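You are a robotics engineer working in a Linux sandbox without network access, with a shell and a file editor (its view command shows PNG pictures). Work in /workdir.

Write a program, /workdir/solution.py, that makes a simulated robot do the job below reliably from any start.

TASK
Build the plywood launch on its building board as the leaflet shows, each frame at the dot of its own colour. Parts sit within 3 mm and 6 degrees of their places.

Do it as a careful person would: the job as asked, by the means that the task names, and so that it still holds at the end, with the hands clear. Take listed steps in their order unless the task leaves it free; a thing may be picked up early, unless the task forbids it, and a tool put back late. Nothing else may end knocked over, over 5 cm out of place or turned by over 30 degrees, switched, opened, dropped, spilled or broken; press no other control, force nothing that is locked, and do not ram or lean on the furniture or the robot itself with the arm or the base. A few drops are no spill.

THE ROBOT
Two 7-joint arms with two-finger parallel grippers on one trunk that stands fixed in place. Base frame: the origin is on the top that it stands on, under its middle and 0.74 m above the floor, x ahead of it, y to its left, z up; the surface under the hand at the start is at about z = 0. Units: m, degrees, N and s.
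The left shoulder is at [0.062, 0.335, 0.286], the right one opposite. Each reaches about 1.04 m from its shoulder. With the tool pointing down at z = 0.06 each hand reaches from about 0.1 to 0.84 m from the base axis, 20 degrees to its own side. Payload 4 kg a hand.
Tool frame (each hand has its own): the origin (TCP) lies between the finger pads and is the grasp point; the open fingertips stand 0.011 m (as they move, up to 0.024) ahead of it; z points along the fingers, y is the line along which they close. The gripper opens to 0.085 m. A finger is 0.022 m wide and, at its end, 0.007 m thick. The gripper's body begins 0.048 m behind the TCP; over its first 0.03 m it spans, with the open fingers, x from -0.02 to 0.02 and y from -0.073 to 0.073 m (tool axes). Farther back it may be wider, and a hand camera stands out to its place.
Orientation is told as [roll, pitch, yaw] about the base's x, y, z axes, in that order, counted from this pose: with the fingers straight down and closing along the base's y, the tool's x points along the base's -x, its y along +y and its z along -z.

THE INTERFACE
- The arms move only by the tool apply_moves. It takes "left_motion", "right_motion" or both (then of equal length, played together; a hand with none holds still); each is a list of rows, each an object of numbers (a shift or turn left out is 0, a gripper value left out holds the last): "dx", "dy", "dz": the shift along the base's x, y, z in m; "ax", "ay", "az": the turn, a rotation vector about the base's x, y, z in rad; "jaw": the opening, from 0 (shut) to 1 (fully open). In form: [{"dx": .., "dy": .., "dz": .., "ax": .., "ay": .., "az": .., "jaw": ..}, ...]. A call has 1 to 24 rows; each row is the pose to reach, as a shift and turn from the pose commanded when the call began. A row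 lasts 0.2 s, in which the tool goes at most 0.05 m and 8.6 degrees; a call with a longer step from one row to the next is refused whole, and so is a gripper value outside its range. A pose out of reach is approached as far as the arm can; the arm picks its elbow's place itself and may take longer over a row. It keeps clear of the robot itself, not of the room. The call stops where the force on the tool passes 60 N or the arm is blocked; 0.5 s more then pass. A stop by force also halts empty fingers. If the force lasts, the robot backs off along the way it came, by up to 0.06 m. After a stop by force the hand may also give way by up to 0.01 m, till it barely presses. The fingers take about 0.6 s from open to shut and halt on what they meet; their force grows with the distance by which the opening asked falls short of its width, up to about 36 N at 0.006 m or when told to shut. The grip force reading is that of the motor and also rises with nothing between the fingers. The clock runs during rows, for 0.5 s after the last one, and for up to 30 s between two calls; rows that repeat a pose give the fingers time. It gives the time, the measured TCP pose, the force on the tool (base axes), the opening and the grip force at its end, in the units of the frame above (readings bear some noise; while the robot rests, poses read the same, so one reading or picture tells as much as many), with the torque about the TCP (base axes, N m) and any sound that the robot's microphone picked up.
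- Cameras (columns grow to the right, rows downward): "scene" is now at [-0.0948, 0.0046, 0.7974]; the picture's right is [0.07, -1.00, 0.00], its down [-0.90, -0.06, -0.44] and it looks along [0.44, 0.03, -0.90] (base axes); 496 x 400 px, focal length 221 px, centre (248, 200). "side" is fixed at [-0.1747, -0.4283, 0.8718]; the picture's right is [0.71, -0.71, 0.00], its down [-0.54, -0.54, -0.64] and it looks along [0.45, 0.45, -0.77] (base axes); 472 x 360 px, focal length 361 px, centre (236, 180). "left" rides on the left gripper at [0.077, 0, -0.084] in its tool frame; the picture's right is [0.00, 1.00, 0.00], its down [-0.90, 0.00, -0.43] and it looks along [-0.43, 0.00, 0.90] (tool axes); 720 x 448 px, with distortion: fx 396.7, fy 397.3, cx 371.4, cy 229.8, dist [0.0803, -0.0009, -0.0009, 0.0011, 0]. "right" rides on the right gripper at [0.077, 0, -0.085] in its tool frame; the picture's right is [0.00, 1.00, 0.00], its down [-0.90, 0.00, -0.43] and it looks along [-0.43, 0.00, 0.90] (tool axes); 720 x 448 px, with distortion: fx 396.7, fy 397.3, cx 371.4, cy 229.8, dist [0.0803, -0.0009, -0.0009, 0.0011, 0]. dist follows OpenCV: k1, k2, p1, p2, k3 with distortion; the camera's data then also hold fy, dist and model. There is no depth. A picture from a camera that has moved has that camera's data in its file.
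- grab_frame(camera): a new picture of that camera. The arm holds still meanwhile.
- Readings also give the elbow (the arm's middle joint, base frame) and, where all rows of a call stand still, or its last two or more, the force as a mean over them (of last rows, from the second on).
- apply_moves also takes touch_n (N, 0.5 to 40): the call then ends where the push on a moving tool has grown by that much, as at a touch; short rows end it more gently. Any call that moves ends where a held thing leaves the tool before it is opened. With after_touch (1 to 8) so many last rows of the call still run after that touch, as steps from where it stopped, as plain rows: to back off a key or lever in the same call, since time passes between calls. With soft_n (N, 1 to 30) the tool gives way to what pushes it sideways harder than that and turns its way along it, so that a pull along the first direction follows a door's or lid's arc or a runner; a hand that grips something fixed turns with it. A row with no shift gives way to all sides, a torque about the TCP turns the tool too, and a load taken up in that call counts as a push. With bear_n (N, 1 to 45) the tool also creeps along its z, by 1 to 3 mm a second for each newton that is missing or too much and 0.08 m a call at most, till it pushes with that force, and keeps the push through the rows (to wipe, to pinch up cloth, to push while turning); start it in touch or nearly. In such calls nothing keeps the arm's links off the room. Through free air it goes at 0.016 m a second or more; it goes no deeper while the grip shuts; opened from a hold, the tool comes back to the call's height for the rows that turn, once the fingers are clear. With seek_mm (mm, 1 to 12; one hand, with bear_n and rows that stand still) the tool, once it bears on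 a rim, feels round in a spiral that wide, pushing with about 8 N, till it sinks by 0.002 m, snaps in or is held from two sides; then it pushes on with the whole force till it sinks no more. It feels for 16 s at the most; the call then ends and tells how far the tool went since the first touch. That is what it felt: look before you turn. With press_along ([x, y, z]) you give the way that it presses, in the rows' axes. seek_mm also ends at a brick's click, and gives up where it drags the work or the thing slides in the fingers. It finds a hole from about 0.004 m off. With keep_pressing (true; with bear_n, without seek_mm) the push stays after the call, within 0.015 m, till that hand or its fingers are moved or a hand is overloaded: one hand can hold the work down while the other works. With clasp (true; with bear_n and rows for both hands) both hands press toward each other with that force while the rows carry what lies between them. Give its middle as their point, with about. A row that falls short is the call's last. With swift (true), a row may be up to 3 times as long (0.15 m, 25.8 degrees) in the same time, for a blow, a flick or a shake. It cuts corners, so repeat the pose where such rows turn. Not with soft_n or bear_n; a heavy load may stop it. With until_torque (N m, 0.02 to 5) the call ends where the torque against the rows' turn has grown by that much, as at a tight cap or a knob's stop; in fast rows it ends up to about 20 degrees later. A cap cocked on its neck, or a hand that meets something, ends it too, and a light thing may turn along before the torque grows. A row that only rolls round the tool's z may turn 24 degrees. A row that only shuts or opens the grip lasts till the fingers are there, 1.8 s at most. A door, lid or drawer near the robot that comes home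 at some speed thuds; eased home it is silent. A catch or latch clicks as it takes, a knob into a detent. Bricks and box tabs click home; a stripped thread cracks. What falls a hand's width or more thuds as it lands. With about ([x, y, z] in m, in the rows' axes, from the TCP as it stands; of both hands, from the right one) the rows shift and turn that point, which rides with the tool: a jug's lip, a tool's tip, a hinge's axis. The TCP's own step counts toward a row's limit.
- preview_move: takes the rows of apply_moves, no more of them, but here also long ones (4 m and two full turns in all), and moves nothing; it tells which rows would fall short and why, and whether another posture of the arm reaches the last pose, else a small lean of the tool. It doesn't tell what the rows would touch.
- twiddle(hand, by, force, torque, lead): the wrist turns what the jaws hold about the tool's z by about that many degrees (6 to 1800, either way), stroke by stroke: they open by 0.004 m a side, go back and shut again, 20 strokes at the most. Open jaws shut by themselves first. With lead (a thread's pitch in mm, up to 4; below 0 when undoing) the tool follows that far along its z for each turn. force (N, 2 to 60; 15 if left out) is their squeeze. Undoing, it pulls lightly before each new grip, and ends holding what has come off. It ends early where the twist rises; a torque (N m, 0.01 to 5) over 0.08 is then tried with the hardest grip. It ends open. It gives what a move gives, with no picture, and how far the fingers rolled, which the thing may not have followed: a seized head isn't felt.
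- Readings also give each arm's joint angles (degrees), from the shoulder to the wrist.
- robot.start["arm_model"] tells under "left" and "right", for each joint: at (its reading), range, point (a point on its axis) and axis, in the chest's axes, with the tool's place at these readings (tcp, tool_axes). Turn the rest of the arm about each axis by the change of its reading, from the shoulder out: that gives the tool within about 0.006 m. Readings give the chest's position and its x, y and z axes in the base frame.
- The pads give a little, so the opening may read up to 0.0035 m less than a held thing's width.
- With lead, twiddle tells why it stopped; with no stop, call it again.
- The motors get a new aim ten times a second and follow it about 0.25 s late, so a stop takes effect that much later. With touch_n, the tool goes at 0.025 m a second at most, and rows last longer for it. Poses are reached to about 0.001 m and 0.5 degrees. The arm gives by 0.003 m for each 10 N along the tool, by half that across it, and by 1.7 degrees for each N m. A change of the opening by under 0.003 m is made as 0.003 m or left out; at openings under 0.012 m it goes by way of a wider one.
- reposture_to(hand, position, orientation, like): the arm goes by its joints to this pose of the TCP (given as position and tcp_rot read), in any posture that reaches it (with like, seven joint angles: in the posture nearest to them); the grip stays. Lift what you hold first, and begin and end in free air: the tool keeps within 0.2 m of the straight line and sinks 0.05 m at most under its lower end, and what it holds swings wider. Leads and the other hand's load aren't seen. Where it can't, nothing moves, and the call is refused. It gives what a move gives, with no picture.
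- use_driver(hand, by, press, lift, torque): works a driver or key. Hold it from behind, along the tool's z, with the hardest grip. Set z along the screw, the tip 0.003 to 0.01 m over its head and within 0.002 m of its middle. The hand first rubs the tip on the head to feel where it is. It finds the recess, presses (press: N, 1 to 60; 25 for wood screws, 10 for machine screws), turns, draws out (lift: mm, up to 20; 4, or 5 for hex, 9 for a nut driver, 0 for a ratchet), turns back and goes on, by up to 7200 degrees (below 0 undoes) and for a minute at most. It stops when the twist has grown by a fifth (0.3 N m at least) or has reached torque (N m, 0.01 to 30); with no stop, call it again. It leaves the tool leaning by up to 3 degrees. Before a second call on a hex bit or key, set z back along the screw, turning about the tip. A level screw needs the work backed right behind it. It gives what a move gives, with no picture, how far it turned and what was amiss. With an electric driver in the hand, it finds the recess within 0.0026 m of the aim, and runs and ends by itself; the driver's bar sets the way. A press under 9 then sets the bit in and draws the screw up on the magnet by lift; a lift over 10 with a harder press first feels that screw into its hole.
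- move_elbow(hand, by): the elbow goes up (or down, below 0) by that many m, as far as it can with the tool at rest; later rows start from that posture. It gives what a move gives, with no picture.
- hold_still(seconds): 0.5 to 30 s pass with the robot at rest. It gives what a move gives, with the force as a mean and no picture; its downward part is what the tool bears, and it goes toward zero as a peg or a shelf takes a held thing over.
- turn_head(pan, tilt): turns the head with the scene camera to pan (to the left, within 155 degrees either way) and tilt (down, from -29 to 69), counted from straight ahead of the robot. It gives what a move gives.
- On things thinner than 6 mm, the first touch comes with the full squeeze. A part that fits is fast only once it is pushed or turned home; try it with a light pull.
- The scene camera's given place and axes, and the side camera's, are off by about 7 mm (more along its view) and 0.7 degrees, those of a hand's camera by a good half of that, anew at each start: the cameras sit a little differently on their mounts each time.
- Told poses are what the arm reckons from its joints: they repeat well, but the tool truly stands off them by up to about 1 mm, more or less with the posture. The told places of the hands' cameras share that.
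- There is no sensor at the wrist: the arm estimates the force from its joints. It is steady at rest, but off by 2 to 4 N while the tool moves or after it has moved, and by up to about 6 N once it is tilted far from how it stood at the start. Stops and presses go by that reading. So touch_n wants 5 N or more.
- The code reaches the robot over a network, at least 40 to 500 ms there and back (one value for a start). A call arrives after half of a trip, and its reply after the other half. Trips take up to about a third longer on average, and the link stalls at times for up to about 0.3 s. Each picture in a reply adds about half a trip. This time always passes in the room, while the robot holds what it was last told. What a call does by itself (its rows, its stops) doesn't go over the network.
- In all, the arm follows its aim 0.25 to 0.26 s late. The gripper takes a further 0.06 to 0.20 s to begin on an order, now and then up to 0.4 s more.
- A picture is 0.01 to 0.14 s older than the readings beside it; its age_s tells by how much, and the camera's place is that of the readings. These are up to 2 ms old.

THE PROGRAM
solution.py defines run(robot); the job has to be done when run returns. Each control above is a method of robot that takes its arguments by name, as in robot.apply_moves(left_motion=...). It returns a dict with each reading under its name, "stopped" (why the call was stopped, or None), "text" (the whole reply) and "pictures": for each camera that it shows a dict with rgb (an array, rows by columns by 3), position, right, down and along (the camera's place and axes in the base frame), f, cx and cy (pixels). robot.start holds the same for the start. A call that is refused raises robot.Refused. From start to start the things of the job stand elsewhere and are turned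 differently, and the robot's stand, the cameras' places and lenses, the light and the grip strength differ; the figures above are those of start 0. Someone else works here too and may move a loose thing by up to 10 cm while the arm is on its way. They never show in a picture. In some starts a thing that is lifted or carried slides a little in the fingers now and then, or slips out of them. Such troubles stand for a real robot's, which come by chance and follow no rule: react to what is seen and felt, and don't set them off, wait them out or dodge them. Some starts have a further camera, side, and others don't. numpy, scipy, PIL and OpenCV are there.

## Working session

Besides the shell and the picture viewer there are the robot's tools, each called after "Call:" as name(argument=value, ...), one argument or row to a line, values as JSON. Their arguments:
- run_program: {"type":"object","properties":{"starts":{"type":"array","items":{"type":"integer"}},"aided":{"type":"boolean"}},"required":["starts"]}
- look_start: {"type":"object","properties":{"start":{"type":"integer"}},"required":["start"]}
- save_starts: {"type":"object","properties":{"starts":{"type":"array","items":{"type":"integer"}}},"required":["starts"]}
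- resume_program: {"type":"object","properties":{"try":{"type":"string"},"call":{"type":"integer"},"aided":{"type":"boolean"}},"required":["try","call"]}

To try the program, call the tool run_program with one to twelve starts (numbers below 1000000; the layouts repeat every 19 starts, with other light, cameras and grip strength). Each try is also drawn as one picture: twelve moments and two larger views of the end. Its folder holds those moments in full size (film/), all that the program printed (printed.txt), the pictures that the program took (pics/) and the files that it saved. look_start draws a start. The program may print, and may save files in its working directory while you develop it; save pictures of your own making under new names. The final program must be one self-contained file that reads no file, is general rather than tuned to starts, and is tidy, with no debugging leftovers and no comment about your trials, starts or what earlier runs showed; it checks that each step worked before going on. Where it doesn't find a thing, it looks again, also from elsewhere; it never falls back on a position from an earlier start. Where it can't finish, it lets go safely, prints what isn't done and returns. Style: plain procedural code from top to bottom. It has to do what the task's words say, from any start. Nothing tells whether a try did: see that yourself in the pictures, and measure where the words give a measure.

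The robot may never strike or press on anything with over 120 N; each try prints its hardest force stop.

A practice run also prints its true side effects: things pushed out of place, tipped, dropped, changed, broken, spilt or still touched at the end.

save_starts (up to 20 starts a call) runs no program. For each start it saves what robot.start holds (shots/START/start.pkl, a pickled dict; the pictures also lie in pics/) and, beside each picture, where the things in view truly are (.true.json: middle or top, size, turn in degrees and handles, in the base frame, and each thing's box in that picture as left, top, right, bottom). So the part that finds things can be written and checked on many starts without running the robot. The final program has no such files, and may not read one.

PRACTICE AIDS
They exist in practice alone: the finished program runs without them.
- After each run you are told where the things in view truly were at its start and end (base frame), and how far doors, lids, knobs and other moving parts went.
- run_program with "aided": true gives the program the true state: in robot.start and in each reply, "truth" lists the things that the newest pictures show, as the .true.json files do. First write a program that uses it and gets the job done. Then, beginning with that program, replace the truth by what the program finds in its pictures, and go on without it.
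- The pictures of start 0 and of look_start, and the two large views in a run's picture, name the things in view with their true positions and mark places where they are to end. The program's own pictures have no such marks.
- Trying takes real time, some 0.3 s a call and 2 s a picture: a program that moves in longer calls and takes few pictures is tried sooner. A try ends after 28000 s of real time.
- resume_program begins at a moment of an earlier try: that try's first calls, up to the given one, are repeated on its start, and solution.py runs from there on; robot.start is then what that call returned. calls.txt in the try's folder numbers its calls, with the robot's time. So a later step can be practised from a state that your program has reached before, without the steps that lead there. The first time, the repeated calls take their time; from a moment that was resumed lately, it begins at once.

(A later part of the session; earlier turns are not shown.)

```bash
cd /workdir && sed -n 560,1000p solution.py
```

```text
    return HANDS[1 - HANDS.index(hand)]


def tool_pose(hand):
    reading = cell["reading"]
    rotation = Rotation.from_euler("xyz", reading[hand + "_tcp_rot"], degrees=True).as_matrix()
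    return pose(reading[hand + "_position"], rotation) @ TOOL_DOWN


def joints(hand):
    return np.array(cell["reading"][hand + "_joint angles"], float)


def opening(hand):
    return float(np.clip(cell["reading"][hand + "_opening"], 0, FULL_OPENING))


# ---------------------------------------------------------------- the arms' kinematics

def arm_chain(hand, angles):
    """For rows of joint angles: a point on each joint's axis, the axes, and the tool's pose."""
    start = cell["start"]
    model = start["arm_model"][hand]
    turns = np.radians(angles - model["at"])
    R = np.tile(np.array(start["chest axes"], float).T, (len(angles), 1, 1))
    p = np.tile(np.array(start["chest position"], float), (len(angles), 1))
    points, axes = [], []
    for k, (point, axis) in enumerate(zip(np.array(model["point"]), unit(np.array(model["axis"])))):
        points.append(R @ point + p)
        axes.append(R @ axis)
        R = R @ Rotation.from_rotvec(turns[:, k, None] * axis).as_matrix()
        p = points[-1] - R @ point
    tools = np.tile(np.eye(4), (len(angles), 1, 1))
    tools[:, :3, :3] = R @ np.array(model["tool_axes"]).T
    tools[:, :3, 3] = R @ np.array(model["tcp"]) + p
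    return np.stack(points, 1), np.stack(axes, 1), tools


def shoulder(hand):
    start = cell["start"]
    return start["chest position"] + np.array(start["arm_model"][hand]["point"][0]) @ start["chest axes"]


def reach(hand, angles, goal, rounds=12):
    """From each row of joint angles, the least change that brings the tool to the goal; and whether it got there."""
    angles = np.array(angles, float)
    for _ in range(rounds):
        points, axes, tools = arm_chain(hand, angles)
        miss = np.c_[goal[:3, 3] - tools[:, :3, 3],
                     0.3 * Rotation.from_matrix(goal[:3, :3] @ tools[:, :3, :3].transpose(0, 2, 1)).as_rotvec()]
        there = np.linalg.norm(miss, axis=1) < 0.3 * MM
        if there.all():
            break
        J = np.concatenate([np.cross(axes, tools[:, None, :3, 3] - points), 0.3 * axes], 2)
        step = (J @ np.linalg.solve(J.transpose(0, 2, 1) @ J + 1e-4 * np.eye(6), miss[..., None]))[..., 0]
        angles += np.degrees(step / np.maximum(1, abs(step).max(1, keepdims=True) / 0.6))
    return angles, there


def joint_room(hand, angles):
    """Degrees to spare at the tightest joint; the joints that turn about the links count less."""
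    limits = np.array(cell["start"]["arm_model"][hand]["range"])
    return (np.minimum(angles - limits[:, 0], limits[:, 1] - angles) * [0.4, 1, 0.4, 2, 0.4, 1, 0.4]).min(1)


def arm_balls(points):
    """Middles and radii of balls that cover the arm from the shoulder to the wrist's last joint."""
    links = [(1, 3, (0, 0.25, 0.5, 0.75)), (3, 5, (0, 0.25, 0.5, 0.75)), (5, 6, (0, 0.35, 0.7, 1))]
    middles = [points[:, a] + t * (points[:, b] - points[:, a]) for a, b, steps in links for t in steps]
    return np.stack(middles, 1), np.array([65, 55, 50, 55, 70, 50, 45, 45, 60, 45, 42, 42]) * MM


# ---------------------------------------------------------------- the room

def to_segment(points, a, b):
    a, b = np.array(a, float), np.array(b, float)
    t = np.clip((points - a) @ (b - a) / ((b - a) @ (b - a)), 0, 1)
    return length(points - a - t[..., None] * (b - a))


def to_box(points, low, high):
    inside = np.minimum(points - low, high - points)
    return length(np.minimum(inside, 0)) - np.maximum(least(inside), 0)


def to_furniture(points):
    """Distance to the two walls and to the leaflets that stand behind the building board."""
    x, y, _ = np.moveaxis(carry(inv(cell["board"]), points), -1, 0)
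    room = np.minimum(x + 0.44, 0.505 - y)
    for leaflet in cell["leaflets"]:
        x, y, z = np.moveaxis(carry(inv(leaflet), points), -1, 0)
        beside, before = abs(x) - 0.213, np.maximum(0.498 * z - 0.867 * (y + 0.003), z - 0.268)
        room = np.minimum(room, np.where((beside > 0) & (before > 0), np.hypot(beside, before), np.maximum(beside, before)))
    return room


def to_column(points, hand):
    foot = shoulder(hand)
    return np.minimum(to_segment(points, (*foot[:2], 0), (*foot[:2], 0.2)) - 0.048,
                      length(points - (*foot[:2], 0.286)) - 0.068)


def to_robot(points, hand, rivals=None):
    """Distance to the head's post and to the other arm, as it stands or else in any of the rival postures."""
    post = np.minimum(to_segment(points, (-0.01, 0, 0.09), (-0.12, 0, 0.8)) - 0.03,
                      to_box(points, np.array([-0.07, -0.045, 0]), np.array([0.07, 0.045, 0.095])))
    room = np.minimum(post, to_column(points, other(hand)))
    hand_balls = np.array([(0, 0, 0, 35), (0, 0, -45, 70), (0, 0, -120, 58), (65, 0, -110, 52), (55, 0, -155, 60)]) * MM
    if other(hand) in cell["held"]:
        thing = cell["held"][other(hand)]
        hand_balls = np.r_[hand_balls, [(*point, 0.015) for point in part_points(thing["kind"], thing["in hand"], 24)]]
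    places, _, tools = arm_chain(other(hand), np.array([joints(other(hand))] if rivals is None else rivals))
    middles, radii = arm_balls(places)
    for arm, tool in zip(middles, tools):
        gaps = cdist(points.reshape(-1, 3), np.r_[arm, carry(tool, hand_balls[:, :3])]) - np.r_[radii, hand_balls[:, 3]]
        room = np.minimum(room, least(gaps).reshape(room.shape))
    return room


def arm_room(hand, angles, load, rivals=None):
    """For rows of joint angles, the room (m) about the arm and about the points that ride with the tool."""
    points, _, tools = arm_chain(hand, angles)
    middles, radii = arm_balls(points)
    arm = np.minimum(np.minimum(to_furniture(middles), to_robot(middles, hand, rivals)), middles[..., 2] - 0.09)
    arm[:, 6:] = np.minimum(arm[:, 6:], to_column(middles[:, 6:], hand))
    riders = load @ tools[:, :3, :3].transpose(0, 2, 1) + tools[:, None, :3, 3]
    about = np.minimum(np.minimum(to_furniture(riders), to_robot(riders, hand, rivals)), to_column(riders, hand))
    return np.minimum((arm - radii)[:, 1:].min(1), about.min(1))


def best_posture(hand, goals, load, rivals=None, margin=0.009):
    """Joint angles at the first of the goals from which the arm goes best along all of them, and their cost."""
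    side = 1 if hand == "left" else -1
    to_wrist = carry(goals[0], (0, 0, -0.31)) - shoulder(hand)
    bearing = np.degrees(np.arctan2(to_wrist[1], to_wrist[0]))
    last = side * (heading(goals[0] @ TOOL_DOWN) - bearing)
    seeds = [(-side * bearing + k * swing, 15 + 0.4 * abs(swing), swing, 105, 0, 60, 180 - last)
             for swing in (-75, -50, -25, -10, 0, 10, 25, 50, 75) for k in (0.4, 0.9)]
    angles, good = reach(hand, seeds, goals[0], 16)
    first = angles = (angles[good] + 180) % 360 - 180
    cost = np.zeros(len(first))
    for goal in goals:
        if not len(first):
            break
        angles, there = reach(hand, angles, goal)
        spare, room = joint_room(hand, angles), arm_room(hand, angles, load, rivals)
        elbow = arm_chain(hand, angles)[0][:, 3, 2]
        cost = np.maximum(cost, 0.1 * np.maximum(15 - spare, 0) + 60 * np.maximum(0.04 - room, 0) + 3 * (0.71 - elbow)
                          + 0.003 * abs(angles[:, 2]))
        good = there & (spare > 4) & (room > margin)
        first, angles, cost = first[good], angles[good], cost[good]
    return (first[np.argmin(cost)], cost.min()) if len(first) else (None, np.inf)


# ---------------------------------------------------------------- things on the bench

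def next_part():
    return next((thing for thing in cell["things"] if not thing["home"]), None)


def obstacles(without=None):
    """All that stands on the bench, as (shape, pose)."""
    return cell["fixtures"] + [(SHAPES[thing["kind"]], thing["pose"]) for thing in cell["things"]
                               if thing["pose"] is not None and thing is not without]


def cloud(things):
    return np.concatenate([carry(T, model["skin"]) for model, T in things] + [np.zeros((0, 3))])


def relief(things, step, spread):
    """A function that gives the height of the things under points, on a grid of this step; each is spread by so many cells."""
    def index(points):
        return tuple(np.moveaxis(np.clip((points[..., :2] + 1) / step, 0, len(heights) - 1).astype(int), -1, 0))

    points, heights = cloud(things), np.zeros((round(2 / step),) * 2, np.float32)
    np.maximum.at(heights, index(points), points[:, 2])
    heights = cv2.erode(cv2.dilate(heights, np.ones((2 * spread + 5,) * 2)), np.ones((5, 5)))
    return lambda places: heights[index(places)]


def skyline():
    """A function that gives the height that the hands keep above when they travel."""
    heights = relief(obstacles(), 0.01, 3)
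    return lambda places: np.maximum(heights(places), 0.05 if cell["fixtures"] else 0.11)


def bench_room(tool, width):
    """The hand's room above the mat, which the fingertips may graze."""
    return min(0.03, carry(tool, hand_corners(width))[:, 2].min() + 0.002)


def hand_room(tool, width, points, room=None):
    """The distance from the hand at this pose and opening to the nearest of the points; at most the room given, else that above the mat."""
    room = bench_room(tool, width) if room is None else room
    local = carry(inv(tool), points)
    local = local[(abs(local[:, 0]) < 0.13) & (abs(local[:, 1]) < 0.1) & (local[:, 2] < 0.055)]
    for b in hand_boxes(width) * MM:
        margin = max(room, 0)
        near = (local[:, 2] < b[5] + margin) & (local[:, 0] > b[0] - margin) & (local[:, 0] < b[1] + margin)
        room = to_box(local[near], b[0::2], b[1::2]).min(initial=room)
    return room


def part_points(kind, T, count):
    own = SHAPES[kind]["points"]
    return carry(T, own[::max(1, len(own) // count)])


def load_with(width, kind=None, in_hand=None):
    """Points of a hand and of the part that it holds, in the tool's frame."""
    return hand_corners(width) if kind is None else np.r_[hand_corners(width), part_points(kind, in_hand, 60)]


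def load_of(hand):
    thing = cell["held"].get(hand, {})
    return load_with(opening(hand), thing.get("kind"), thing.get("in hand"))


# ---------------------------------------------------------------- moving

def holds(hand, width):
    """Whether the fingers stand about as far apart as a part is wide."""
    return width - min(0.005, 0.7 * width) < opening(hand) < width + 0.004


def held_pose(hand):
    return tool_pose(hand) @ cell["held"][hand]["in hand"]


def lose_track(thing, T, fallen):
    """Notes that a part is no longer at the pose T, and whether it may have fallen over."""
    thing.update(pose=None, home=False, last=T, fallen=fallen)


def send(command, **arguments):
    try:
        cell["reading"] = getattr(cell["robot"], command)(**arguments)
    except cell["robot"].Refused as refusal:
        raise Blocked(f"{command} was refused: {refusal}") from None
    if "left the tool" in (cell["reading"]["stopped"] or ""):
        cell["reading"] = cell["robot"].hold_still(seconds=1)
    for hand in list(cell["held"]):
        if not holds(hand, cell["held"][hand]["width"]):
            lose_track(cell["held"][hand], held_pose(hand), True)
            thing = cell["held"].pop(hand)
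            send("hold_still", seconds=1)
            raise Trouble(f"the {thing['kind']} slipped out of the fingers")
    return cell["reading"]


def rows_to(hand, goal, step):
    now = tool_pose(hand)
    way = np.r_[goal[:3, 3] - now[:3, 3], Rotation.from_matrix(goal[:3, :3] @ now[:3, :3].T).as_rotvec()]
    count = int(np.ceil(max(min(np.linalg.norm(way[:3]) / step, 24), np.linalg.norm(way[3:]) / 0.12, 1)))
    return [dict(zip(("dx", "dy", "dz", "ax", "ay", "az"), (way * k / count).tolist())) for k in range(1, count + 1)]


def move(hand, goal, step=0.03, **options):
    """A short, straight move of the tool."""
    return send("apply_moves", **{hand + "_motion": rows_to(hand, goal, step)}, **options)


def arrived(hand, goal):
    distance, angle = difference(tool_pose(hand), goal)
    return distance < 0.006 and angle < 3


def check_arrived(hand, goal):
    if not arrived(hand, goal):
        raise Blocked(f"the {hand} hand didn't get there ({cell['reading']['stopped'] or 'it fell short'})")


def move_freely(hand, goal, step=0.03):
    """A move through free air; if it falls short with nothing pushing on the hand, it is made good once."""
    reading = move(hand, goal, step)
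    if not arrived(hand, goal) and not reading["stopped"] and length(np.array(reading[hand + "_wrist_force"])) < 10:
        move(hand, goal, step)
    check_arrived(hand, goal)


def move_exactly(hand, goal):
    """A move that is made good till the readings agree with the goal."""
    for _ in range(3):
        move_freely(hand, goal, 0.01)
        distance, angle = difference(tool_pose(hand), goal)
        if distance < 0.0003 and angle < 0.2:
            break


def set_opening(hand, width):
    send("apply_moves", **{hand + "_motion": [{"jaw": float(np.clip(width / FULL_OPENING, 0, 1))}] * 2})


def headroom(hand, angles, load, heights):
    """For rows of joint angles, how far the points that ride with the tool are above the things on the bench."""
    tools = arm_chain(hand, angles)[2]
    riders = load @ tools[:, :3, :3].transpose(0, 2, 1) + tools[:, None, :3, 3]
    return (riders[..., 2] - heights(riders)).min(1)


def way_is_clear(hand, start, end, load, heights):
    """Whether the arm can go straight by its joints between two postures."""
    angles = np.linspace(start, end, max(3, int(abs(end - start).max() / 4)))
    tcp = arm_chain(hand, angles)[2][:, :3, 3]
    if to_segment(tcp, tcp[0], tcp[-1] + 1e-6).max() > 0.15 or tcp[:, 2].min() < min(tcp[[0, -1], 2]) - 0.035:
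        return False
    if headroom(hand, angles, load, heights).min() < 0.018:
        return False
    room = arm_room(hand, angles, load)
    return bool((room > np.minimum(0.025, np.minimum(room[0], room[-1]) - 0.002)).all())


def ladder(hand, T, start, load, heights):
    """(Pose, posture) pairs above a pose of the tool, clear of all things, that it can go straight to: right up, else aslant."""
    [start], _ = reach(hand, [start], T)
    needed = min(arm_room(hand, start[None], load)[0] - 0.002, 0.009)
    lowest = min(headroom(hand, start[None], load, heights)[0] - 0.001, 0.02)
    for way in [UP] + [carry(turn("z", yaw), (0.8, 0, 1)) for yaw in range(0, 360, 45)]:
        rungs, angles = [], start
        for rise in np.arange(0, 0.3, 0.025):
            [angles], [there] = reach(hand, [angles], shift(*rise * way) @ T)
            above = headroom(hand, angles[None], load, heights)[0]
            if not there or joint_room(hand, angles[None])[0] < 1 or arm_room(hand, angles[None], load)[0] < needed or above < lowest:
                break
            if above > 0.02:
                rungs.append((shift(*rise * way) @ T, angles))
        if rungs:
            return rungs[:1] + rungs[1:6:2]
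    return []


def plan_way(hand, goal, angles, barred):
    """The (pose, posture) pairs of a short way: straight up, on by the joints, and to straight above the goal."""
    load, heights, random = load_of(hand), skyline(), np.random.default_rng(len(barred))
    starts, ends = ladder(hand, tool_pose(hand), joints(hand), load, heights), ladder(hand, goal, angles, load, heights)
    if not starts or not ends:
        raise Blocked(f"the {hand} hand has no room to rise")
    between = starts[0][1] + random.uniform(-0.3, 1.3, (600, 1)).clip(0, 1) * (ends[0][1] - starts[0][1])
    between += random.normal(0, 1, (600, 7)) * random.uniform(0.3, 1, (600, 1)) * [35, 25, 25, 25, 25, 25, 30]
    good = ((joint_room(hand, between) > 6) & (arm_room(hand, between, load) > 0.04) & (headroom(hand, between, load, heights) > 0.04)
            & (arm_chain(hand, between)[2][:, 2, 2] < 0.2))
    stops = starts + ends + [(arm_chain(hand, q[None])[2][0], q) for q in between[good][:80]]
    postures = np.array([q for _, q in stops])
    last = range(len(starts), len(starts) + len(ends))
    costs = abs(postures[:, None] - postures).max(2) + 40
    costs[:, last] += [200 * T[2, 3] for T, _ in ends]
    queue = [(200 * T[2, 3] + costs[k, last].min(), 200 * T[2, 3], [k]) for k, (T, _) in enumerate(starts)]
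    reached = set()
    while queue:
        _, cost, way = heapq.heappop(queue)
        if way[-1] in reached or (len(way) > 1 and (any(abs(postures[way[-2:]] - leg).max() < 12 for leg in barred)
                                                    or not way_is_clear(hand, *postures[way[-2:]], load, heights))):
            continue
        if way[-1] in last:
            return [stops[k] for k in way]
        reached.add(way[-1])
        for k in set(range(len(starts), len(stops))) - reached:
            step = cost + costs[way[-1], k]
            heapq.heappush(queue, (step + (0 if k in last else costs[k, last].min()), step, way + [k]))
    raise Blocked(f"the {hand} arm has no clear way")


def swing(hand, angles):
    """Goes by the joints to a posture; the robot tips a held thing only a little at a time, so that takes several stages."""
    ups = arm_chain(hand, np.linspace(joints(hand), angles, 20))[2][:, 2, :3]
    stages = 1 + int(length(np.diff(ups, axis=0)).sum() / 0.45) * (hand in cell["held"])
    for posture in np.linspace(joints(hand), angles, stages + 1)[1:]:
        [T] = arm_chain(hand, posture[None])[2]
        rotation = Rotation.from_matrix(T[:3, :3] @ TOOL_DOWN[:3, :3]).as_euler("xyz", degrees=True)
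        send("reposture_to", hand=hand, position=T[:3, 3].tolist(), orientation=rotation.tolist(), like=posture.tolist())
        if not arrived(hand, T):
            break


def travel(hand, goal, angles=None):
    """Takes the tool up, over everything on the bench, and down to the goal."""
    if angles is None:
        angles = best_posture(hand, [goal], load_of(hand))[0]
    if angles is None:
        raise Blocked(f"the {hand} arm has no posture for the place")
    barred = []
    while len(barred) < 5:
        way = plan_way(hand, goal, angles, barred)
        if way[0][0][2, 3] > tool_pose(hand)[2, 3] + 0.003:
            move_freely(hand, way[0][0])
        for (_, before), (T, posture) in zip(way, way[1:]):
            try:
                swing(hand, posture)
            except Blocked:
                barred.append(np.array([before, posture]))
                break
            check_arrived(hand, T)
        else:
            if way[-1][0][2, 3] > goal[2, 3] + 0.003:
                move_freely(hand, goal)
            return
    raise Blocked(f"the {hand} arm has no way that the robot takes")


def upright(position, yaw, lean=0):
    """The tool pointing down; a lean above 0 tips the fingers toward the camera's side."""
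    return pose(position) @ turn("z", yaw) @ turn("y", lean) @ TOOL_DOWN


def park(hand):
    """Takes the hand up and aside, out of the other arm's way."""
    if hand == "left":
        goal = upright((0.33, cell["board"][1, 3] + 0.28, 0.3), 180)
    else:
        goal = upright((0.27, -0.6, 0.3), 130)
    if difference(tool_pose(hand), goal)[0] > 0.02:
        travel(hand, goal)
    cell["parked"][hand] = joints(hand)


def alone(hand):
    """The other arm's posture as it will be when the hand works by itself."""
    return [cell["parked"][other(hand)]]


# ---------------------------------------------------------------- pictures

def as_view(camera, picture):
    u, _, v = np.linalg.svd(np.array([picture["right"], picture["down"], picture["along"]], float).T)
    view = {"camera": camera, "rgb": np.ascontiguousarray(picture["rgb"], np.uint8), "told": pose(picture["position"], u @ v),
            "K": np.array([[picture["f"], 0, picture["cx"]], [0, picture.get("fy", picture["f"]), picture["cy"]], [0, 0, 1.0]]),
            "dist": np.array(picture.get("dist", np.zeros(5)), float), "screens": []}
    view["pose"] = view["told"] @ cell["mount"].get(camera, np.eye(4))
    return view


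def blocked_pixels(view):
    """Where a hand's picture shows the robot, a leaflet or the room instead of the mat and what is on it."""
    hand, eye = view["camera"], view["pose"][:3, 3]
    h, w = view["rgb"].shape[:2]
    d = unit(rays(view, np.stack(np.meshgrid(np.arange(4, w, 8), np.arange(4, h, 8)), -1)))
    end = np.minimum(eye[2] / np.maximum(-d[:, 2], 1e-3), 1.0)
    ground = carry(inv(cell["board"]), eye + end[:, None] * d)
    far, hit = np.full(len(d), 0.05), (end > 0.99) | (ground[:, 0] < -0.42) | (abs(ground[:, 1] - 0.065) > 0.42)
    for _ in range(30):
```

```bash
cd /workdir && sed -n 1000,1440p solution.py
```

```text
    for _ in range(30):
        points = eye + far[:, None] * d
        room = np.minimum(np.minimum(to_furniture(points), to_robot(points, hand)), to_column(points, hand))
        hit |= room < 0.001
        far = np.minimum(far + np.maximum(room, 0.006), end)
    mask = cv2.resize(hit.reshape(-1, len(range(4, w, 8))).astype(np.uint8), (w, h), interpolation=cv2.INTER_NEAREST)
    return grown(mask | silhouette(view, view["screens"]), 3)


def take_picture(camera):
    view = as_view(camera, cell["robot"].grab_frame(camera=camera)["pictures"][camera])
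    if camera in HANDS:
        view["tool"] = view["told"] @ inv(CAMERA_MOUNT)
        view["opening"] = opening(camera)
        view["screens"] = [(hand_shape(opening(camera)), view["tool"])]
        view["blocked"] = blocked_pixels(view)
    return view


def looking_at(point, distance, yaw, lean):
    """The tool's pose that puts the point in the middle of its camera's picture."""
    T = upright((0, 0, 0), yaw, lean)
    return pose(point - carry(T @ CAMERA_MOUNT, (0, 0, distance))) @ T


def spot_board(view):
    """How well the head's picture shows a bright oblong of the board's size with green mat on all sides, and its rough pose."""
    rgb = view["rgb"].astype(np.float32)
    light = np.minimum(rgb.min(2) / np.percentile(rgb.min(2), 99.5), 1)
    green = np.clip((rgb[..., 1] / (rgb[..., 0] + 1) - 1.08) / 0.2, 0, 1)
    grid = np.stack(np.meshgrid(np.arange(-0.7, 0.7, 0.003), np.arange(-0.4, 0.4, 0.003), [0.0]), -1)[:, :, 0]
    best = (-1, None)
    for yaw in range(-130, -49, 2):
        places = carry(shift(0.33, 0, 0.012) @ turn("z", yaw), grid)
        pixels = project(view, places)
        bright, mat = sample(light, pixels), sample(green, pixels)
        sides = [np.roll(cv2.blur(mat, size), sign * far, axis) for size, far, axis in (((115, 5), 25, 0), ((5, 41), 62, 1)) for sign in (1, -1)]
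        sides = np.sqrt(np.maximum(sides, 0))
        merit = (cv2.blur(bright - mat, (115, 41)) + 0.7 * sides.mean(0) + 0.3 * sides.min(0))[28:-28, 65:-65]
        at = np.unravel_index(np.argmax(merit), merit.shape)
        if merit[at] > best[0]:
            best = (merit[at], pose(places[28:, 65:][at] * [1, 1, 0]) @ turn("z", yaw) @ shift(-0.135))
    return best


def calibrate(hand, views):
    """Finds how the hand's camera sits on its mount, and the board's pose, from pictures of the board."""
    board, model = cell["board"], SHAPES["board"]
    flat, share, _ = fit([(views[0], model, lambda x: board @ shift(0.135) @ nudge(np.r_[x[:3], 0, 0, x[3]]) @ shift(-0.135))],
                         [0.03, 0.03, 0.007, 0.04], [0.036, 0.036, 0.008, 0.05])
    board = board @ shift(0.135) @ nudge(np.r_[flat[:3], 0, 0, flat[3]]) @ shift(-0.135)
    seen = []
    for view in views:
        x, share, count = fit([(view, model, lambda x: board @ shift(0.135) @ nudge(x) @ shift(-0.135))],
                              [0.015] * 3 + [0.02] * 3, [0.018, 0.018, 0.006, 0, 0, 0.012])
        if share > 0.5 and count > 150:
            seen.append((view["told"], inv(view["pose"]) @ board @ shift(0.135) @ nudge(x) @ shift(-0.135), view))
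    if len(seen) < 2:
        raise Trouble(f"the {hand} camera didn't see the board well")
    board = pose(board[:3, 3] * [1, 1, 0], board[:3, :3])
    spreads = np.array([0.005] * 3 + [0.006] * 3 + [0.03, 0.03, 0.0003, 0.0005, 0.0005, 0.04])
    corners = np.array([(x, y, 0.012) for x in (-0.04, 0.31) for y in (-0.065, 0.065)])

    def misses(x):
        return np.concatenate([(carry(told @ nudge(x[:6]) @ T, corners) - carry(board @ nudge(x[6:]), corners)).ravel() / 0.0007
                               for told, T, _ in seen] + [x / spreads])

    result = least_squares(misses, np.zeros(12), x_scale=spreads)
    cell["mount"][hand] = nudge(result.x[:6])
    return board @ nudge(result.x[6:])


# ---------------------------------------------------------------- finding things

# Lowest and highest redness, blueness and lightness: logarithms, with grey at 0 and the mat's lightness at 0.
COLOURS = {
    "wood": ((0.08, -0.65, -9), (0.5, -0.1, 9)), "brown": ((0.08, -0.65, -9), (0.6, -0.1, 0.2)),
    "red": ((0.45, -0.3, -9), (9, 0.25, 9)), "orange": ((0.15, -9, 0.1), (0.8, -0.3, 9)),
    "yellow": ((-0.1, -9, 0), (0.25, -0.5, 9)), "green": ((-9, -9, 0.1), (-0.25, -0.26, 9)),
    "blue": ((-9, 0.22, -9), (0, 9, 9)), "purple": ((0.1, 0.22, -9), (9, 9, 9)),
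    "light": ((-0.15, -0.12, -0.1), (0.12, 0.15, 9)), "black": ((-0.22, -0.14, -9), (0.15, 0.15, 0.05)),
    "not green": ((-0.25, -9, -9), (9, 9, 9)),
}

# The redness and blueness of the frames' dots.
DOTS = {"red": (1.0, -0.16), "orange": (0.48, -0.65), "yellow": (0.18, -1.2), "green": (-0.45, -0.5), "blue": (-0.36, 0.58), "purple": (0.5, 0.63)}

# For a thing that stands upright: its top's colour and height (mm), and the turn after which its outline is the same.
LOOKS = {
    "keel rack": ("not green", 4, 180), "frame rack": ("not green", 4, 180),
    "keel": ("wood", 30, 360), "stringer": ("brown", 12, 180),
    **{colour + " frame": (colour, 62, 180) for colour in STATIONS},
    "aft deck": ("wood", 4, 360), "fore deck": ("wood", 4, 360), "roof": ("red", 10, 180), "wheelhouse": ("light", 44, 180),
    "saddle": ("light", 22, 180), "funnel": ("black", 42, 0), "bollard": ("black", 15, 0), "mast": ("light", 76, 0),
}


def tints(view):
    if "tints" not in view:
        rgb = cv2.GaussianBlur(view["rgb"].astype(np.float32), (0, 0), 0.7) + 2
        mat = (rgb[..., 1] > 1.2 * rgb[..., 0]) & (rgb[..., 1] > 1.03 * rgb[..., 2]) & (view["blocked"] == 0)
        if mat.mean() > 0.03:
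            cell["mat"][view["camera"]] = np.median(rgb[mat], 0)
        r, g, b = np.moveaxis(np.log(rgb / cell["mat"][view["camera"]]), -1, 0)
        view["tints"] = np.dstack([r - g - 0.46, b - g - 0.19, g])
    return view["tints"]


def plan_view(views, colour, known, middle, reach, step, z):
    """A map from above of how much the level z shows the colour (1) or doesn't (-1), in all the views."""
    size = tuple(8 * int(2 * r / step / 8 + 1) for r in reach)
    x, y = np.meshgrid(*[m - r + (np.arange(n // 8) * 8 + 3.5) * step for m, r, n in zip(middle, reach, size)])
    places = np.stack([x, y, np.full(x.shape, z)], -1)
    total, weight, worst = np.zeros(size[::-1]), np.zeros(size[::-1]), np.ones(size[::-1])
    for view, taken in zip(views, known):
        pixels = cv2.resize(project(view, places).astype(np.float32), size)
        both = np.dstack([np.where(cv2.inRange(tints(view), *COLOURS[colour]), 1, -1) * (taken == 0), taken == 0]).astype(np.float32)
        shows, seen = np.moveaxis(cv2.remap(both, pixels, None, cv2.INTER_LINEAR), -1, 0)
        total, weight, worst = total + shows, weight + seen, np.minimum(worst, shows + 1 - seen)
    return (np.minimum(weight, 1) * (0.7 * total / np.maximum(weight, 1e-6) + 0.3 * worst)).astype(np.float32)


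def likely_places(kind, rest, views, known, middle, reach):
    """The best few (merit, pose) at which the outline of the thing, resting so, fits the colours in the views."""
    colour, top, period = LOOKS[kind]
    step = 0.003 if kind.endswith(("rack", "deck")) else 0.0015
    chart = plan_view(views, colour, known, middle, reach, step, carry(rest, (0, 0, top * MM))[2])
    radius = np.linalg.norm(carry(rest, SHAPES[kind]["points"])[:, :2], axis=1).max()
    half = int(radius / step) + 6
    merit, yaws = np.full(chart.shape, -9.0), np.zeros(chart.shape)
    for yaw in np.linspace(0, period, 1 + int(np.radians(period) * radius / step / 2), endpoint=False):
        T = turn("z", yaw) @ rest
        fine = paint(np.zeros((6 * half + 3,) * 2, np.uint8), SHAPES[kind]["solids"][:1], lambda p: 3 * (carry(T, p)[:, :2] / step + half) + 1)
        inside, around = [cv2.resize(m.astype(np.float32), (2 * half + 1,) * 2, interpolation=cv2.INTER_AREA)
                          for m in (fine, grown(fine, 11) - grown(fine, 3))]
        match = cv2.filter2D(chart, -1, 0.6 * inside / inside.sum() - 0.4 * around / around.sum(), borderType=cv2.BORDER_CONSTANT)
        yaws[match > merit] = yaw
        merit = np.maximum(merit, match)
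    places = []
    while len(places) < 4 and merit.max() > 0.3:
        r, c = np.unravel_index(np.argmax(merit), merit.shape)
        T = shift(*(middle[:2] - reach + step * np.array([c, r]))) @ turn("z", yaws[r, c]) @ rest
        places.append((merit[r, c], T))
        taken = paint(np.zeros(merit.shape, np.uint8), SHAPES[kind]["solids"][:1], lambda p: (carry(T, p)[:, :2] - middle[:2] + reach) / step)
        taken[r, c] = 1
        merit[grown(taken, 4) > 0] = -9
    return places


def settle(kind, T, views, screens, ranges):
    """A resting thing's pose, fitted to its edges, and the share of them that the views show."""
    model = SHAPES[kind]
    views = [view for view in views if len(edges_in_view(view, model, T, screens)[0]) > 20]
    if not views:
        return T, 0.0
    spreads = np.maximum(ranges, [0, 0, 0.0004, 0.003, 0.003, 1e-6])
    level = pose(T[:3, 3]) @ turn("z", heading(T))

    def place(x):
        return level @ nudge(x) @ inv(level) @ T

    x, share, _ = fit([(view, model, place) for view in views], spreads, ranges, screens)
    return place(x), share


def leeway(kind, first=False):
    """How far a thing may lie from a guess, along and about its axes. At first it isn't known what a stringer rests on."""
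    if kind == "stringer":
        return np.array([0.012, 0.003, 0.007 * first, 0, 0.06 * first, 0.02])
    if kind == "keel":
        return np.array([0.025, 0.004, 0, 0, 0, 0.015])
    return np.array([0.005, 0.005, 0, 0, 0, 0.04 if LOOKS[kind][2] else 0])


def bow_first(T, views, screens):
    """How clearly the views show the wheelhouse's dark windows and doors as at this pose (below 0: as turned round)."""
    dark = np.array([(25.1, y, 31) for y in (-13.5, 0, 13.5)] + [(-15, y, z) for y in (-22.1, 22.1) for z in (9, 16)]) * MM
    contrast = 0
    for view in views:
        for way, sign in ((T, -1), (T @ turn("z", 180), 1)):
            points, wall = carry(way, dark), carry(way, dark * [1, 1, 0] + [0, 0, 0.041])
            pixels = project(view, np.stack([points, wall]))
            seen = in_picture(view, pixels, 2).all(0) & (np.linalg.norm(pixels[0] - pixels[1], axis=1) > 500 * np.linalg.norm(points - wall, axis=1))
            for places in (points, wall):
                seen &= ~hidden(view["pose"][:3, 3], places, [(SHAPES["wheelhouse"], T)] + view["screens"] + screens)
            lightness = sample(tints(view), pixels)[..., 2]
            contrast += sign * np.minimum(lightness[0] - lightness[1], 0)[seen].sum()
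    return contrast


def wrong_dot(kind, T, views, screens):
    """Whether the thing is a frame and the views show a dot of another colour than its own at this pose."""
    shades = []
    for view, side in itertools.product(views, (1, -1) if kind.endswith("frame") else ()):
        eye, points = view["pose"][:3, 3], carry(T, np.array([(2.1 * side, y, z) for y, z in ring(7.3, 0, 43)]) * MM)
        if side * T[:3, 0] @ unit(eye - points[0]) > 0.25 and length(eye - points[0]) < 0.55:
            pixels = project(view, points)
            seen = in_picture(view, pixels, 3) & ~hidden(eye, points, screens + view["screens"])
            shades += list(sample(tints(view), pixels[None])[0, seen, :2])
    return len(shades) > 10 and min(DOTS, key=lambda colour: length(np.median(shades, 0) - DOTS[colour])) != kind.split()[0]


def find(kind, views, rests, others, middle, reach, slots=()):
    """Looks for a thing in the pictures, within reach (x, y) of the middle and in the slots; gives its pose and how sure that is."""
    masked = others + (cell["fixtures"] if LOOKS[kind][0] in ("light", "black", "not green") else [])
    known = [view["blocked"] | grown(silhouette(view, masked), 1) for view in views]
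    places = [place for rest in rests for place in likely_places(kind, rest, views, known, middle, np.array(reach))]
    places = sorted(places, key=lambda place: -place[0])[:4] + [(0.4, T) for T in slots]
    if kind == "keel":
        places = places[:2] + [(merit, T @ turn("z", 180)) for merit, T in places[:2]]
    best, sure = None, 0.0
    for merit, T in places:
        if merit > sure:
            T, share = settle(kind, T, views, others + cell["fixtures"], leeway(kind, True))
            if merit * share > sure and not wrong_dot(kind, T, views, others):
                best, sure = T, merit * share
    return best, sure


# ---------------------------------------------------------------- finding a part that may lie any way round

# Mean and spread of redness, blueness and lightness.
PAINTS = {
    "mat": ((-0.47, -0.19, -0.1), (0.08, 0.05, 0.35)), "cream": ((0.06, -0.07, 0.6), (0.05, 0.04, 0.3)),
    "shade": ((0.12, -0.21, -0.6), (0.06, 0.09, 0.5)), "grey": ((0, 0.04, 0.05), (0.04, 0.03, 0.35)),
    "ply": ((0.18, -0.31, 0.3), (0.06, 0.08, 0.55)), "planks": ((0.34, -0.47, -0.05), (0.07, 0.1, 0.45)),
    "white": ((0, -0.04, 0.2), (0.07, 0.06, 0.55)), "sheen": ((-0.18, -0.1, -0.45), (0.1, 0.05, 0.3)),
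    "black": ((-0.08, -0.06, -0.9), (0.16, 0.11, 0.55)), "ochre": ((0.46, -1.3, -0.3), (0.1, 0.5, 0.45)),
    **{colour: ((*dot, 0), (0.17, 0.22, 0.55)) for colour, dot in DOTS.items()}, "red": ((1.1, 0, -0.6), (0.3, 0.12, 0.6)),
}
PAINTED = {
    "board": ["cream", "shade"], "keel rack": ["grey"], "frame rack": ["grey"], "mast stand": ["grey"],
    "next kit": list(PAINTS), "tape": ["yellow", "ochre"],
    "keel": ["ply"], **{colour + " frame": ["ply", colour] for colour in STATIONS}, "saddle": ["white", "sheen"],
    "stringer": ["planks"], "aft deck": ["planks", "white"], "fore deck": ["planks", "white"], "wheelhouse": ["white", "black"],
    "roof": ["red"], "funnel": ["ochre", "black"], "bollard": ["black"], "mast": ["planks", "white"],
}
# The height (mm) and paint of a spot that tells a part's ends apart.
MARKS = {**{colour + " frame": (43, colour) for colour in STATIONS}, "funnel": (38, "black"), "mast": (74, "white")}
SURFACES = ("board", "keel rack", "frame rack", "aft deck", "fore deck")
LEVELS = (0, 4, 12, 78)  # The heights (mm) of the mat, the racks, the board and the decks.


def likeness(view, paints):
    """For each pixel, the logarithm of how likely it is that one of the paints looks so."""
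    logs = [-0.5 * length((tints(view) - mean) / spread) ** 2 - np.log(spread).sum() for mean, spread in np.float32([PAINTS[p] for p in paints])]
    return functools.reduce(np.maximum, logs, 0.5)


def framed(view, area, gap):
    """The pixels of an area that lie on sharp edges, or between two that are less than the gap apart."""
    fine, coarse = [np.hypot(*np.gradient(cv2.GaussianBlur(tints(view)[..., 2], (0, 0), blur))) for blur in (0.7, 2.5)]
    sharp = (cv2.blur(fine - coarse, (2, 2)) > 0.015) & area
    return cv2.morphologyEx(sharp.astype(np.uint8), cv2.MORPH_CLOSE, np.ones((int(gap) | 1,) * 2)) > 0


def fresh_edges(view, others):
    """For each pixel, the edge there as a vector at twice its angle; none where the other things have edges."""
    known = np.zeros_like(view["blocked"])
    for model, T in others:
        known[tuple(np.round(edges_in_view(view, model, T, others)[1]).astype(int).T[::-1])] = 1
    gx, gy = slopes(view)
    twice = np.dstack([(gy * gy - gx * gx).sum(2), -2 * (gx * gy).sum(2)])
    return twice * ((grown(known, 2) == 0) / (length(twice) + 60))[..., None]


def evidence(view, kind, others):
    """Maps of whether a pixel shows the part (1) or what would else be there (-1), the same for its mark, and the fresh edges."""
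    own, behind = likeness(view, PAINTED[kind]), likeness(view, ["mat"])
    lowest = np.full(own.shape, -1.0)
    for model, T in others:
        [name], body = [name for name in SHAPES if SHAPES[name] is model], silhouette(view, [(model, T)])
        if body.any():
            near = grown(body, 2) > 0
            behind[near], lowest[near] = np.maximum(behind, likeness(view, PAINTED[name] + ["grey"] * (name == "board")))[near], 0
        if body.any() and name in SURFACES:
            top, rest = [silhouette(view, [({"solids": solids}, T)]) for solids in (model["solids"][:1], model["solids"][1:])]
            bare = grown(rest | (1 - top), 2) == 0
            behind[bare], lowest[bare] = likeness(view, [paint for paint in PAINTED[name] if paint != "white"])[bare], -1
            if kind == "saddle" and name.endswith("rack"):
                inner = (grown(rest | (1 - top), 5) | view["blocked"]) == 0
                sharp = framed(view, inner, 0.022 * view["K"][0, 0] / view["pose"][2, 3])
                behind[bare] = (own + np.where(sharp, -3, 1.5) * inner)[bare]
    mark = likeness(view, [MARKS[kind][1]]) if kind in MARKS else own
    rest = likeness(view, PAINTED[kind][:1])
    charts = np.dstack([np.clip((own - behind) / 3, lowest, 1), np.clip((mark - np.maximum(behind, rest)) / 3, lowest, 1), fresh_edges(view, others)])
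    charts[view["blocked"] > 0] = 0
    charts[[0, 1, 2, -1]] = charts[:, [0, -1]] = 0
    return charts.astype(np.float32)


@functools.cache
def probes(kind):
    """From a part's middle: points spread through it, points of its mark, directions, and for each pairs of points along its outline."""
    model, random, points, outlines = SHAPES[kind], np.random.default_rng(0), [], []
    for solid in model["solids"]:
        low, high = np.r_[solid["from"].min(0), solid["z"][0]], np.r_[solid["from"].max(0), solid["z"][1]]
        inside = random.uniform(low, high, (int(4e6 * np.sort(high - low)[1:].prod()) + 100, 3))
        points.append(carry(inv(solid["into"]), inside[within(solid, inside[:, :2])]))
    body, centre = random.permutation(np.concatenate(points)), middle_of(model)
    mark = random.permutation(body[np.argsort(length(body - MARKS.get(kind, [0])[0] * MM * UP))[:len(body) // 12]])
    sights = np.array([carry(turn("z", 137.5 * k), (np.sqrt(1 - z * z), 0, z)) for k, z in enumerate(np.linspace(-1, 1, 160))])
    for sight in sights:
        across, eye = np.cross(model["tangents"], sight), centre + 5 * sight
        hits = [hidden(eye, 2 * (model["points"] + side * MM * unit(across)) - eye, [(model, np.eye(4))]) for side in (0.3, -0.3)]
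        shares = np.cumsum(length(across) * (hits[0] != hits[1]))
        chosen = np.searchsorted(shares, (0.3 + 0.618 * np.arange(50)) % 1 * shares[-1])
        outlines.append(model["points"][chosen] + np.array([0, MM])[:, None, None] * model["tangents"][chosen])
    return body[:100] - centre, mark[:6] - centre, sights, np.array(outlines) - centre


def support(kind, views, charts, R, p, count):
    """For rows of rotations and places of a part's middle, how well the evidence in the views bears them out."""
    (body, mark, sights, outlines), total = probes(kind), 0
    sides = unit(body.std(0).prod() / body.std(0))
    places = np.r_[body[:count], mark] @ R.transpose(0, 2, 1) + p[:, None]
    for view, chart in zip(views, charts):
        sight = np.einsum("nij,ni->nj", R, unit(view["pose"][:3, 3] - p))
        inside = sample(chart, project(view, places))
        covered = inside[:, :count, 0].mean(1) + 0.3 * (kind in MARKS) * inside[:, count:, 1].mean(1)
        pairs = outlines[np.argmax(sight @ sights.T, 1), :, :count // 2].swapaxes(0, 1)
        pixels, ends = project(view, pairs @ R.transpose(0, 2, 1) + p[:, None])
        (u, v), edges = np.moveaxis(unit(ends - pixels), -1, 0), sample(chart, pixels)
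        outlined = (edges[..., 2] * (u * u - v * v) + edges[..., 3] * 2 * u * v).mean(1)
        total = total + length(sight * sides) * covered + 2 * np.sqrt(length(sight * sides)) * outlined
    return total / len(views)


def likely_poses(kind, views, charts, middle, reach):
    """(Pose, whether it lies on a face) of the distinct poses that the evidence bears out best, by a random search.

    They are kept in families: the leaning ones, and one for each side that may be up."""
    random, model, points = np.random.default_rng(len(views)), SHAPES[kind], probes(kind)[0]
    centre = middle_of(model)
    corners = model["points"][ConvexHull(model["points"]).vertices] - centre
    radius = length(corners).max()
    axes = [np.arange(m - r, m + r, 0.005) for m, r in zip(middle, reach)] + [np.arange(0.003, 0.15, 0.007)]
    cells = np.stack(np.meshgrid(*axes), -1).reshape(-1, len(axes[2]), 3)
    seen = sum(np.concatenate([sample(cv2.GaussianBlur(chart[..., 0], (0, 0), 3), project(view, some)) for some in np.array_split(cells, 6)])
               for view, chart in zip(views, charts))
    merit = np.maximum(seen, 1e-3).astype(float).ravel() ** 5
    count = 32000
    faces, ways = ConvexHull(corners).equations, unit(random.normal(size=(count, 3)))
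    ups = -faces[np.argmax(ways @ faces[:, :3].T / -faces[:, 3], 1), :3]
    family = (np.arange(count) % 2) * (1 + np.argmax(np.c_[ups, -ups], 1))
    ups = unit(ups + random.normal(size=(count, 3)) * ((family == 0) * random.uniform(0, 0.6, count))[:, None])
    ahead = unit(np.cross(ups, random.normal(size=(count, 3))))
    R = np.stack([ahead, np.cross(ups, ahead), ups], 1)
    p = cells.reshape(-1, 3)[random.choice(len(merit), count, p=merit / merit.sum())] - np.einsum("nij,nj->ni", R, random.choice(points, count))

    def score(R, p, charts, count):
        p[:, 2] = np.maximum(p[:, 2], -(R[:, 2] @ corners.T).min(1))
        return np.concatenate([support(kind, views, charts, R[k:k + 4000], p[k:k + 4000], count) for k in range(0, len(p), 4000)])

    for size, keep, step, blur in ((30, 2400, 0.006, 3), (50, 600, 0.004, 1.8), (100, 180, 0.002, 0.8)):
        maps = [cv2.GaussianBlur(chart, (0, 0), blur) for chart in charts]
        merit = score(R, p, maps, size)
        order = np.argsort(-merit)
        best = np.concatenate([order[family[order] == k][:keep // (6 if k else 2)] for k in range(7)])
        R, p, family, merit = R[best], p[best], family[best], merit[best]
        for _ in range(int(1200 / keep ** 0.5)):
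            moves = random.normal(size=(len(p), 6)) * step * random.uniform(0, 1, (len(p), 6)) ** 2 * 2
            moves[family > 0, 3:5] = 0
            about = Rotation.from_rotvec(moves[:, 3:] / radius).as_matrix()
            spin = (family == 0)[:, None] * random.normal(size=p.shape) * step * 30 * (points.std(0) / points.std(0).max()) ** 4
            R1, p1 = about @ R @ Rotation.from_rotvec(spin).as_matrix(), p + moves[:, :3]
            tried = score(R1, p1, maps, size)
            better = tried > merit
            R[better], p[better], merit[better] = R1[better], p1[better], tried[better]
    period, poses, marks, quota = FITS[kind][0], [], [], [8] + [3] * 6
    for k in np.argsort(-merit):
        x, z = R[k, :, 0], R[k, :, 2]
        mark = np.r_[p[k] / 0.01, 3 * z, 3 * x * (period == 360), 2 * np.outer(x, x).ravel() * (period == 180), 2 * (family[k] > 0)]
        if merit[k] > 0.5 * merit.max() > 0 and quota[family[k]] and all(length(mark - seen) > 1 for seen in marks):
            quota[family[k]] -= 1
            marks.append(mark)
            poses.append((pose(p[k], R[k]) @ pose(-centre), family[k] > 0))
    return poses


def refine(kind, T, views, screens, flat, leeway):
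    """A part's pose fitted to its edges in all six ways, the share of the edge points that the views show, and their number."""
    model = SHAPES[kind]
    about = T @ pose(middle_of(model))
    size = np.ptp(model["points"], axis=0) / 2
    turns = leeway / np.sqrt(size @ size - size ** 2) * [1, 1, FITS[kind][0] > 0]
    if flat:
        about, turns = pose(about[:3, 3]), np.array([0, 0, leeway / length(size)])

    def place(x):
        return about @ nudge(x) @ inv(about) @ T

    ranges = np.r_[[leeway] * 3, turns]
    found = place(fit([(view, model, place) for view in views], np.maximum(ranges, 0.002), ranges, screens)[0])
    shares, counts = np.array([fit([(view, model, lambda x: pose(x) @ found)], [0.0005] * 3, None, screens)[1:] for view in views]).T
    return found, shares @ counts / max(counts.sum(), 1), counts.sum()


def find_fallen(kind, views, others, middle, reach, guesses):
    """Looks for a part, lying in any way, within reach (x, y) of the middle and at the guessed poses.

    Gives its pose, the share of its edges that the views show, and how well the rest of the evidence bears it out."""
    model, charts = SHAPES[kind], [evidence(view, kind, others) for view in views]
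    size, centre, heights = np.ptp(model["points"], axis=0), pose(middle_of(model)), relief(others, 0.002, 1)

    def judge(T, flat):
        T, share, count = refine(kind, T, views, others, flat, 0.003)
        [borne] = support(kind, views, charts, T[None, :3, :3], (T @ centre)[None, :3, 3], 100)
        body, skin = carry(T @ centre, probes(kind)[0]), carry(T, model["skin"])
        afloat = max((skin[:, 2] - heights(skin)).min(), laid_flat(kind, T)[1] * (np.ptp(heights(skin)) < 0.002))
        resting = np.interp(afloat, (0.001, 0.003), (1, 0.4))
        borne *= 1 - hidden(body, body, others).mean()
        worth = max(borne, 0) ** 2 * count * max(share - 0.3, 0) ** 2 * resting * (1 + 0.1 * flat)
        return worth, T, flat, share, borne

    tried = [judge(T, flat) for T, flat in likely_poses(kind, views, charts, middle, reach) + [(T, False) for T in guesses]]
    _, T, flat, _, _ = max(tried, key=lambda item: item[0])
    for k, axis in enumerate("xyz"):
        square = np.ptp(np.delete(size, k)) < 0.007
        tried += [judge(T @ centre @ turn(axis, angle) @ inv(centre), flat) for angle in ((90, 180, 270) if square else (180,))]
    _, T, _, share, borne = max(tried + [judge(T, False)], key=lambda item: item[0])
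    return T, share, borne


def laid_flat(kind, T):
    """The nearest pose at which a part lies with a face on a level surface, and how far that is from this one."""
    points = carry(T, SHAPES[kind]["points"])
    normals, centre = ConvexHull(points).equations[:, :3], pose(points.mean(0))
    down = normals[np.argmin(normals[:, 2])]
    laid = centre @ nudge(np.r_[0, 0, 0, np.cross(down, -UP)]) @ inv(centre)
    drops = np.array(LEVELS) * MM - carry(laid, points)[:, 2].min()
    laid = shift(z=drops[np.argmin(abs(drops))]) @ laid
    return laid @ T, length(carry(laid, points) - points).max()


# ---------------------------------------------------------------- looking over the bench

# Points of the bench in the boat's frame (mm), with the camera's distance, the hand's yaw and its lean.
# The first three of each hand show the board.
TOUR = {
    "left": [(110, 0, 0.28, 110, 5), (90, 150, 0.40, 180, 20), (110, -20, 0.36, -100, 10),
```

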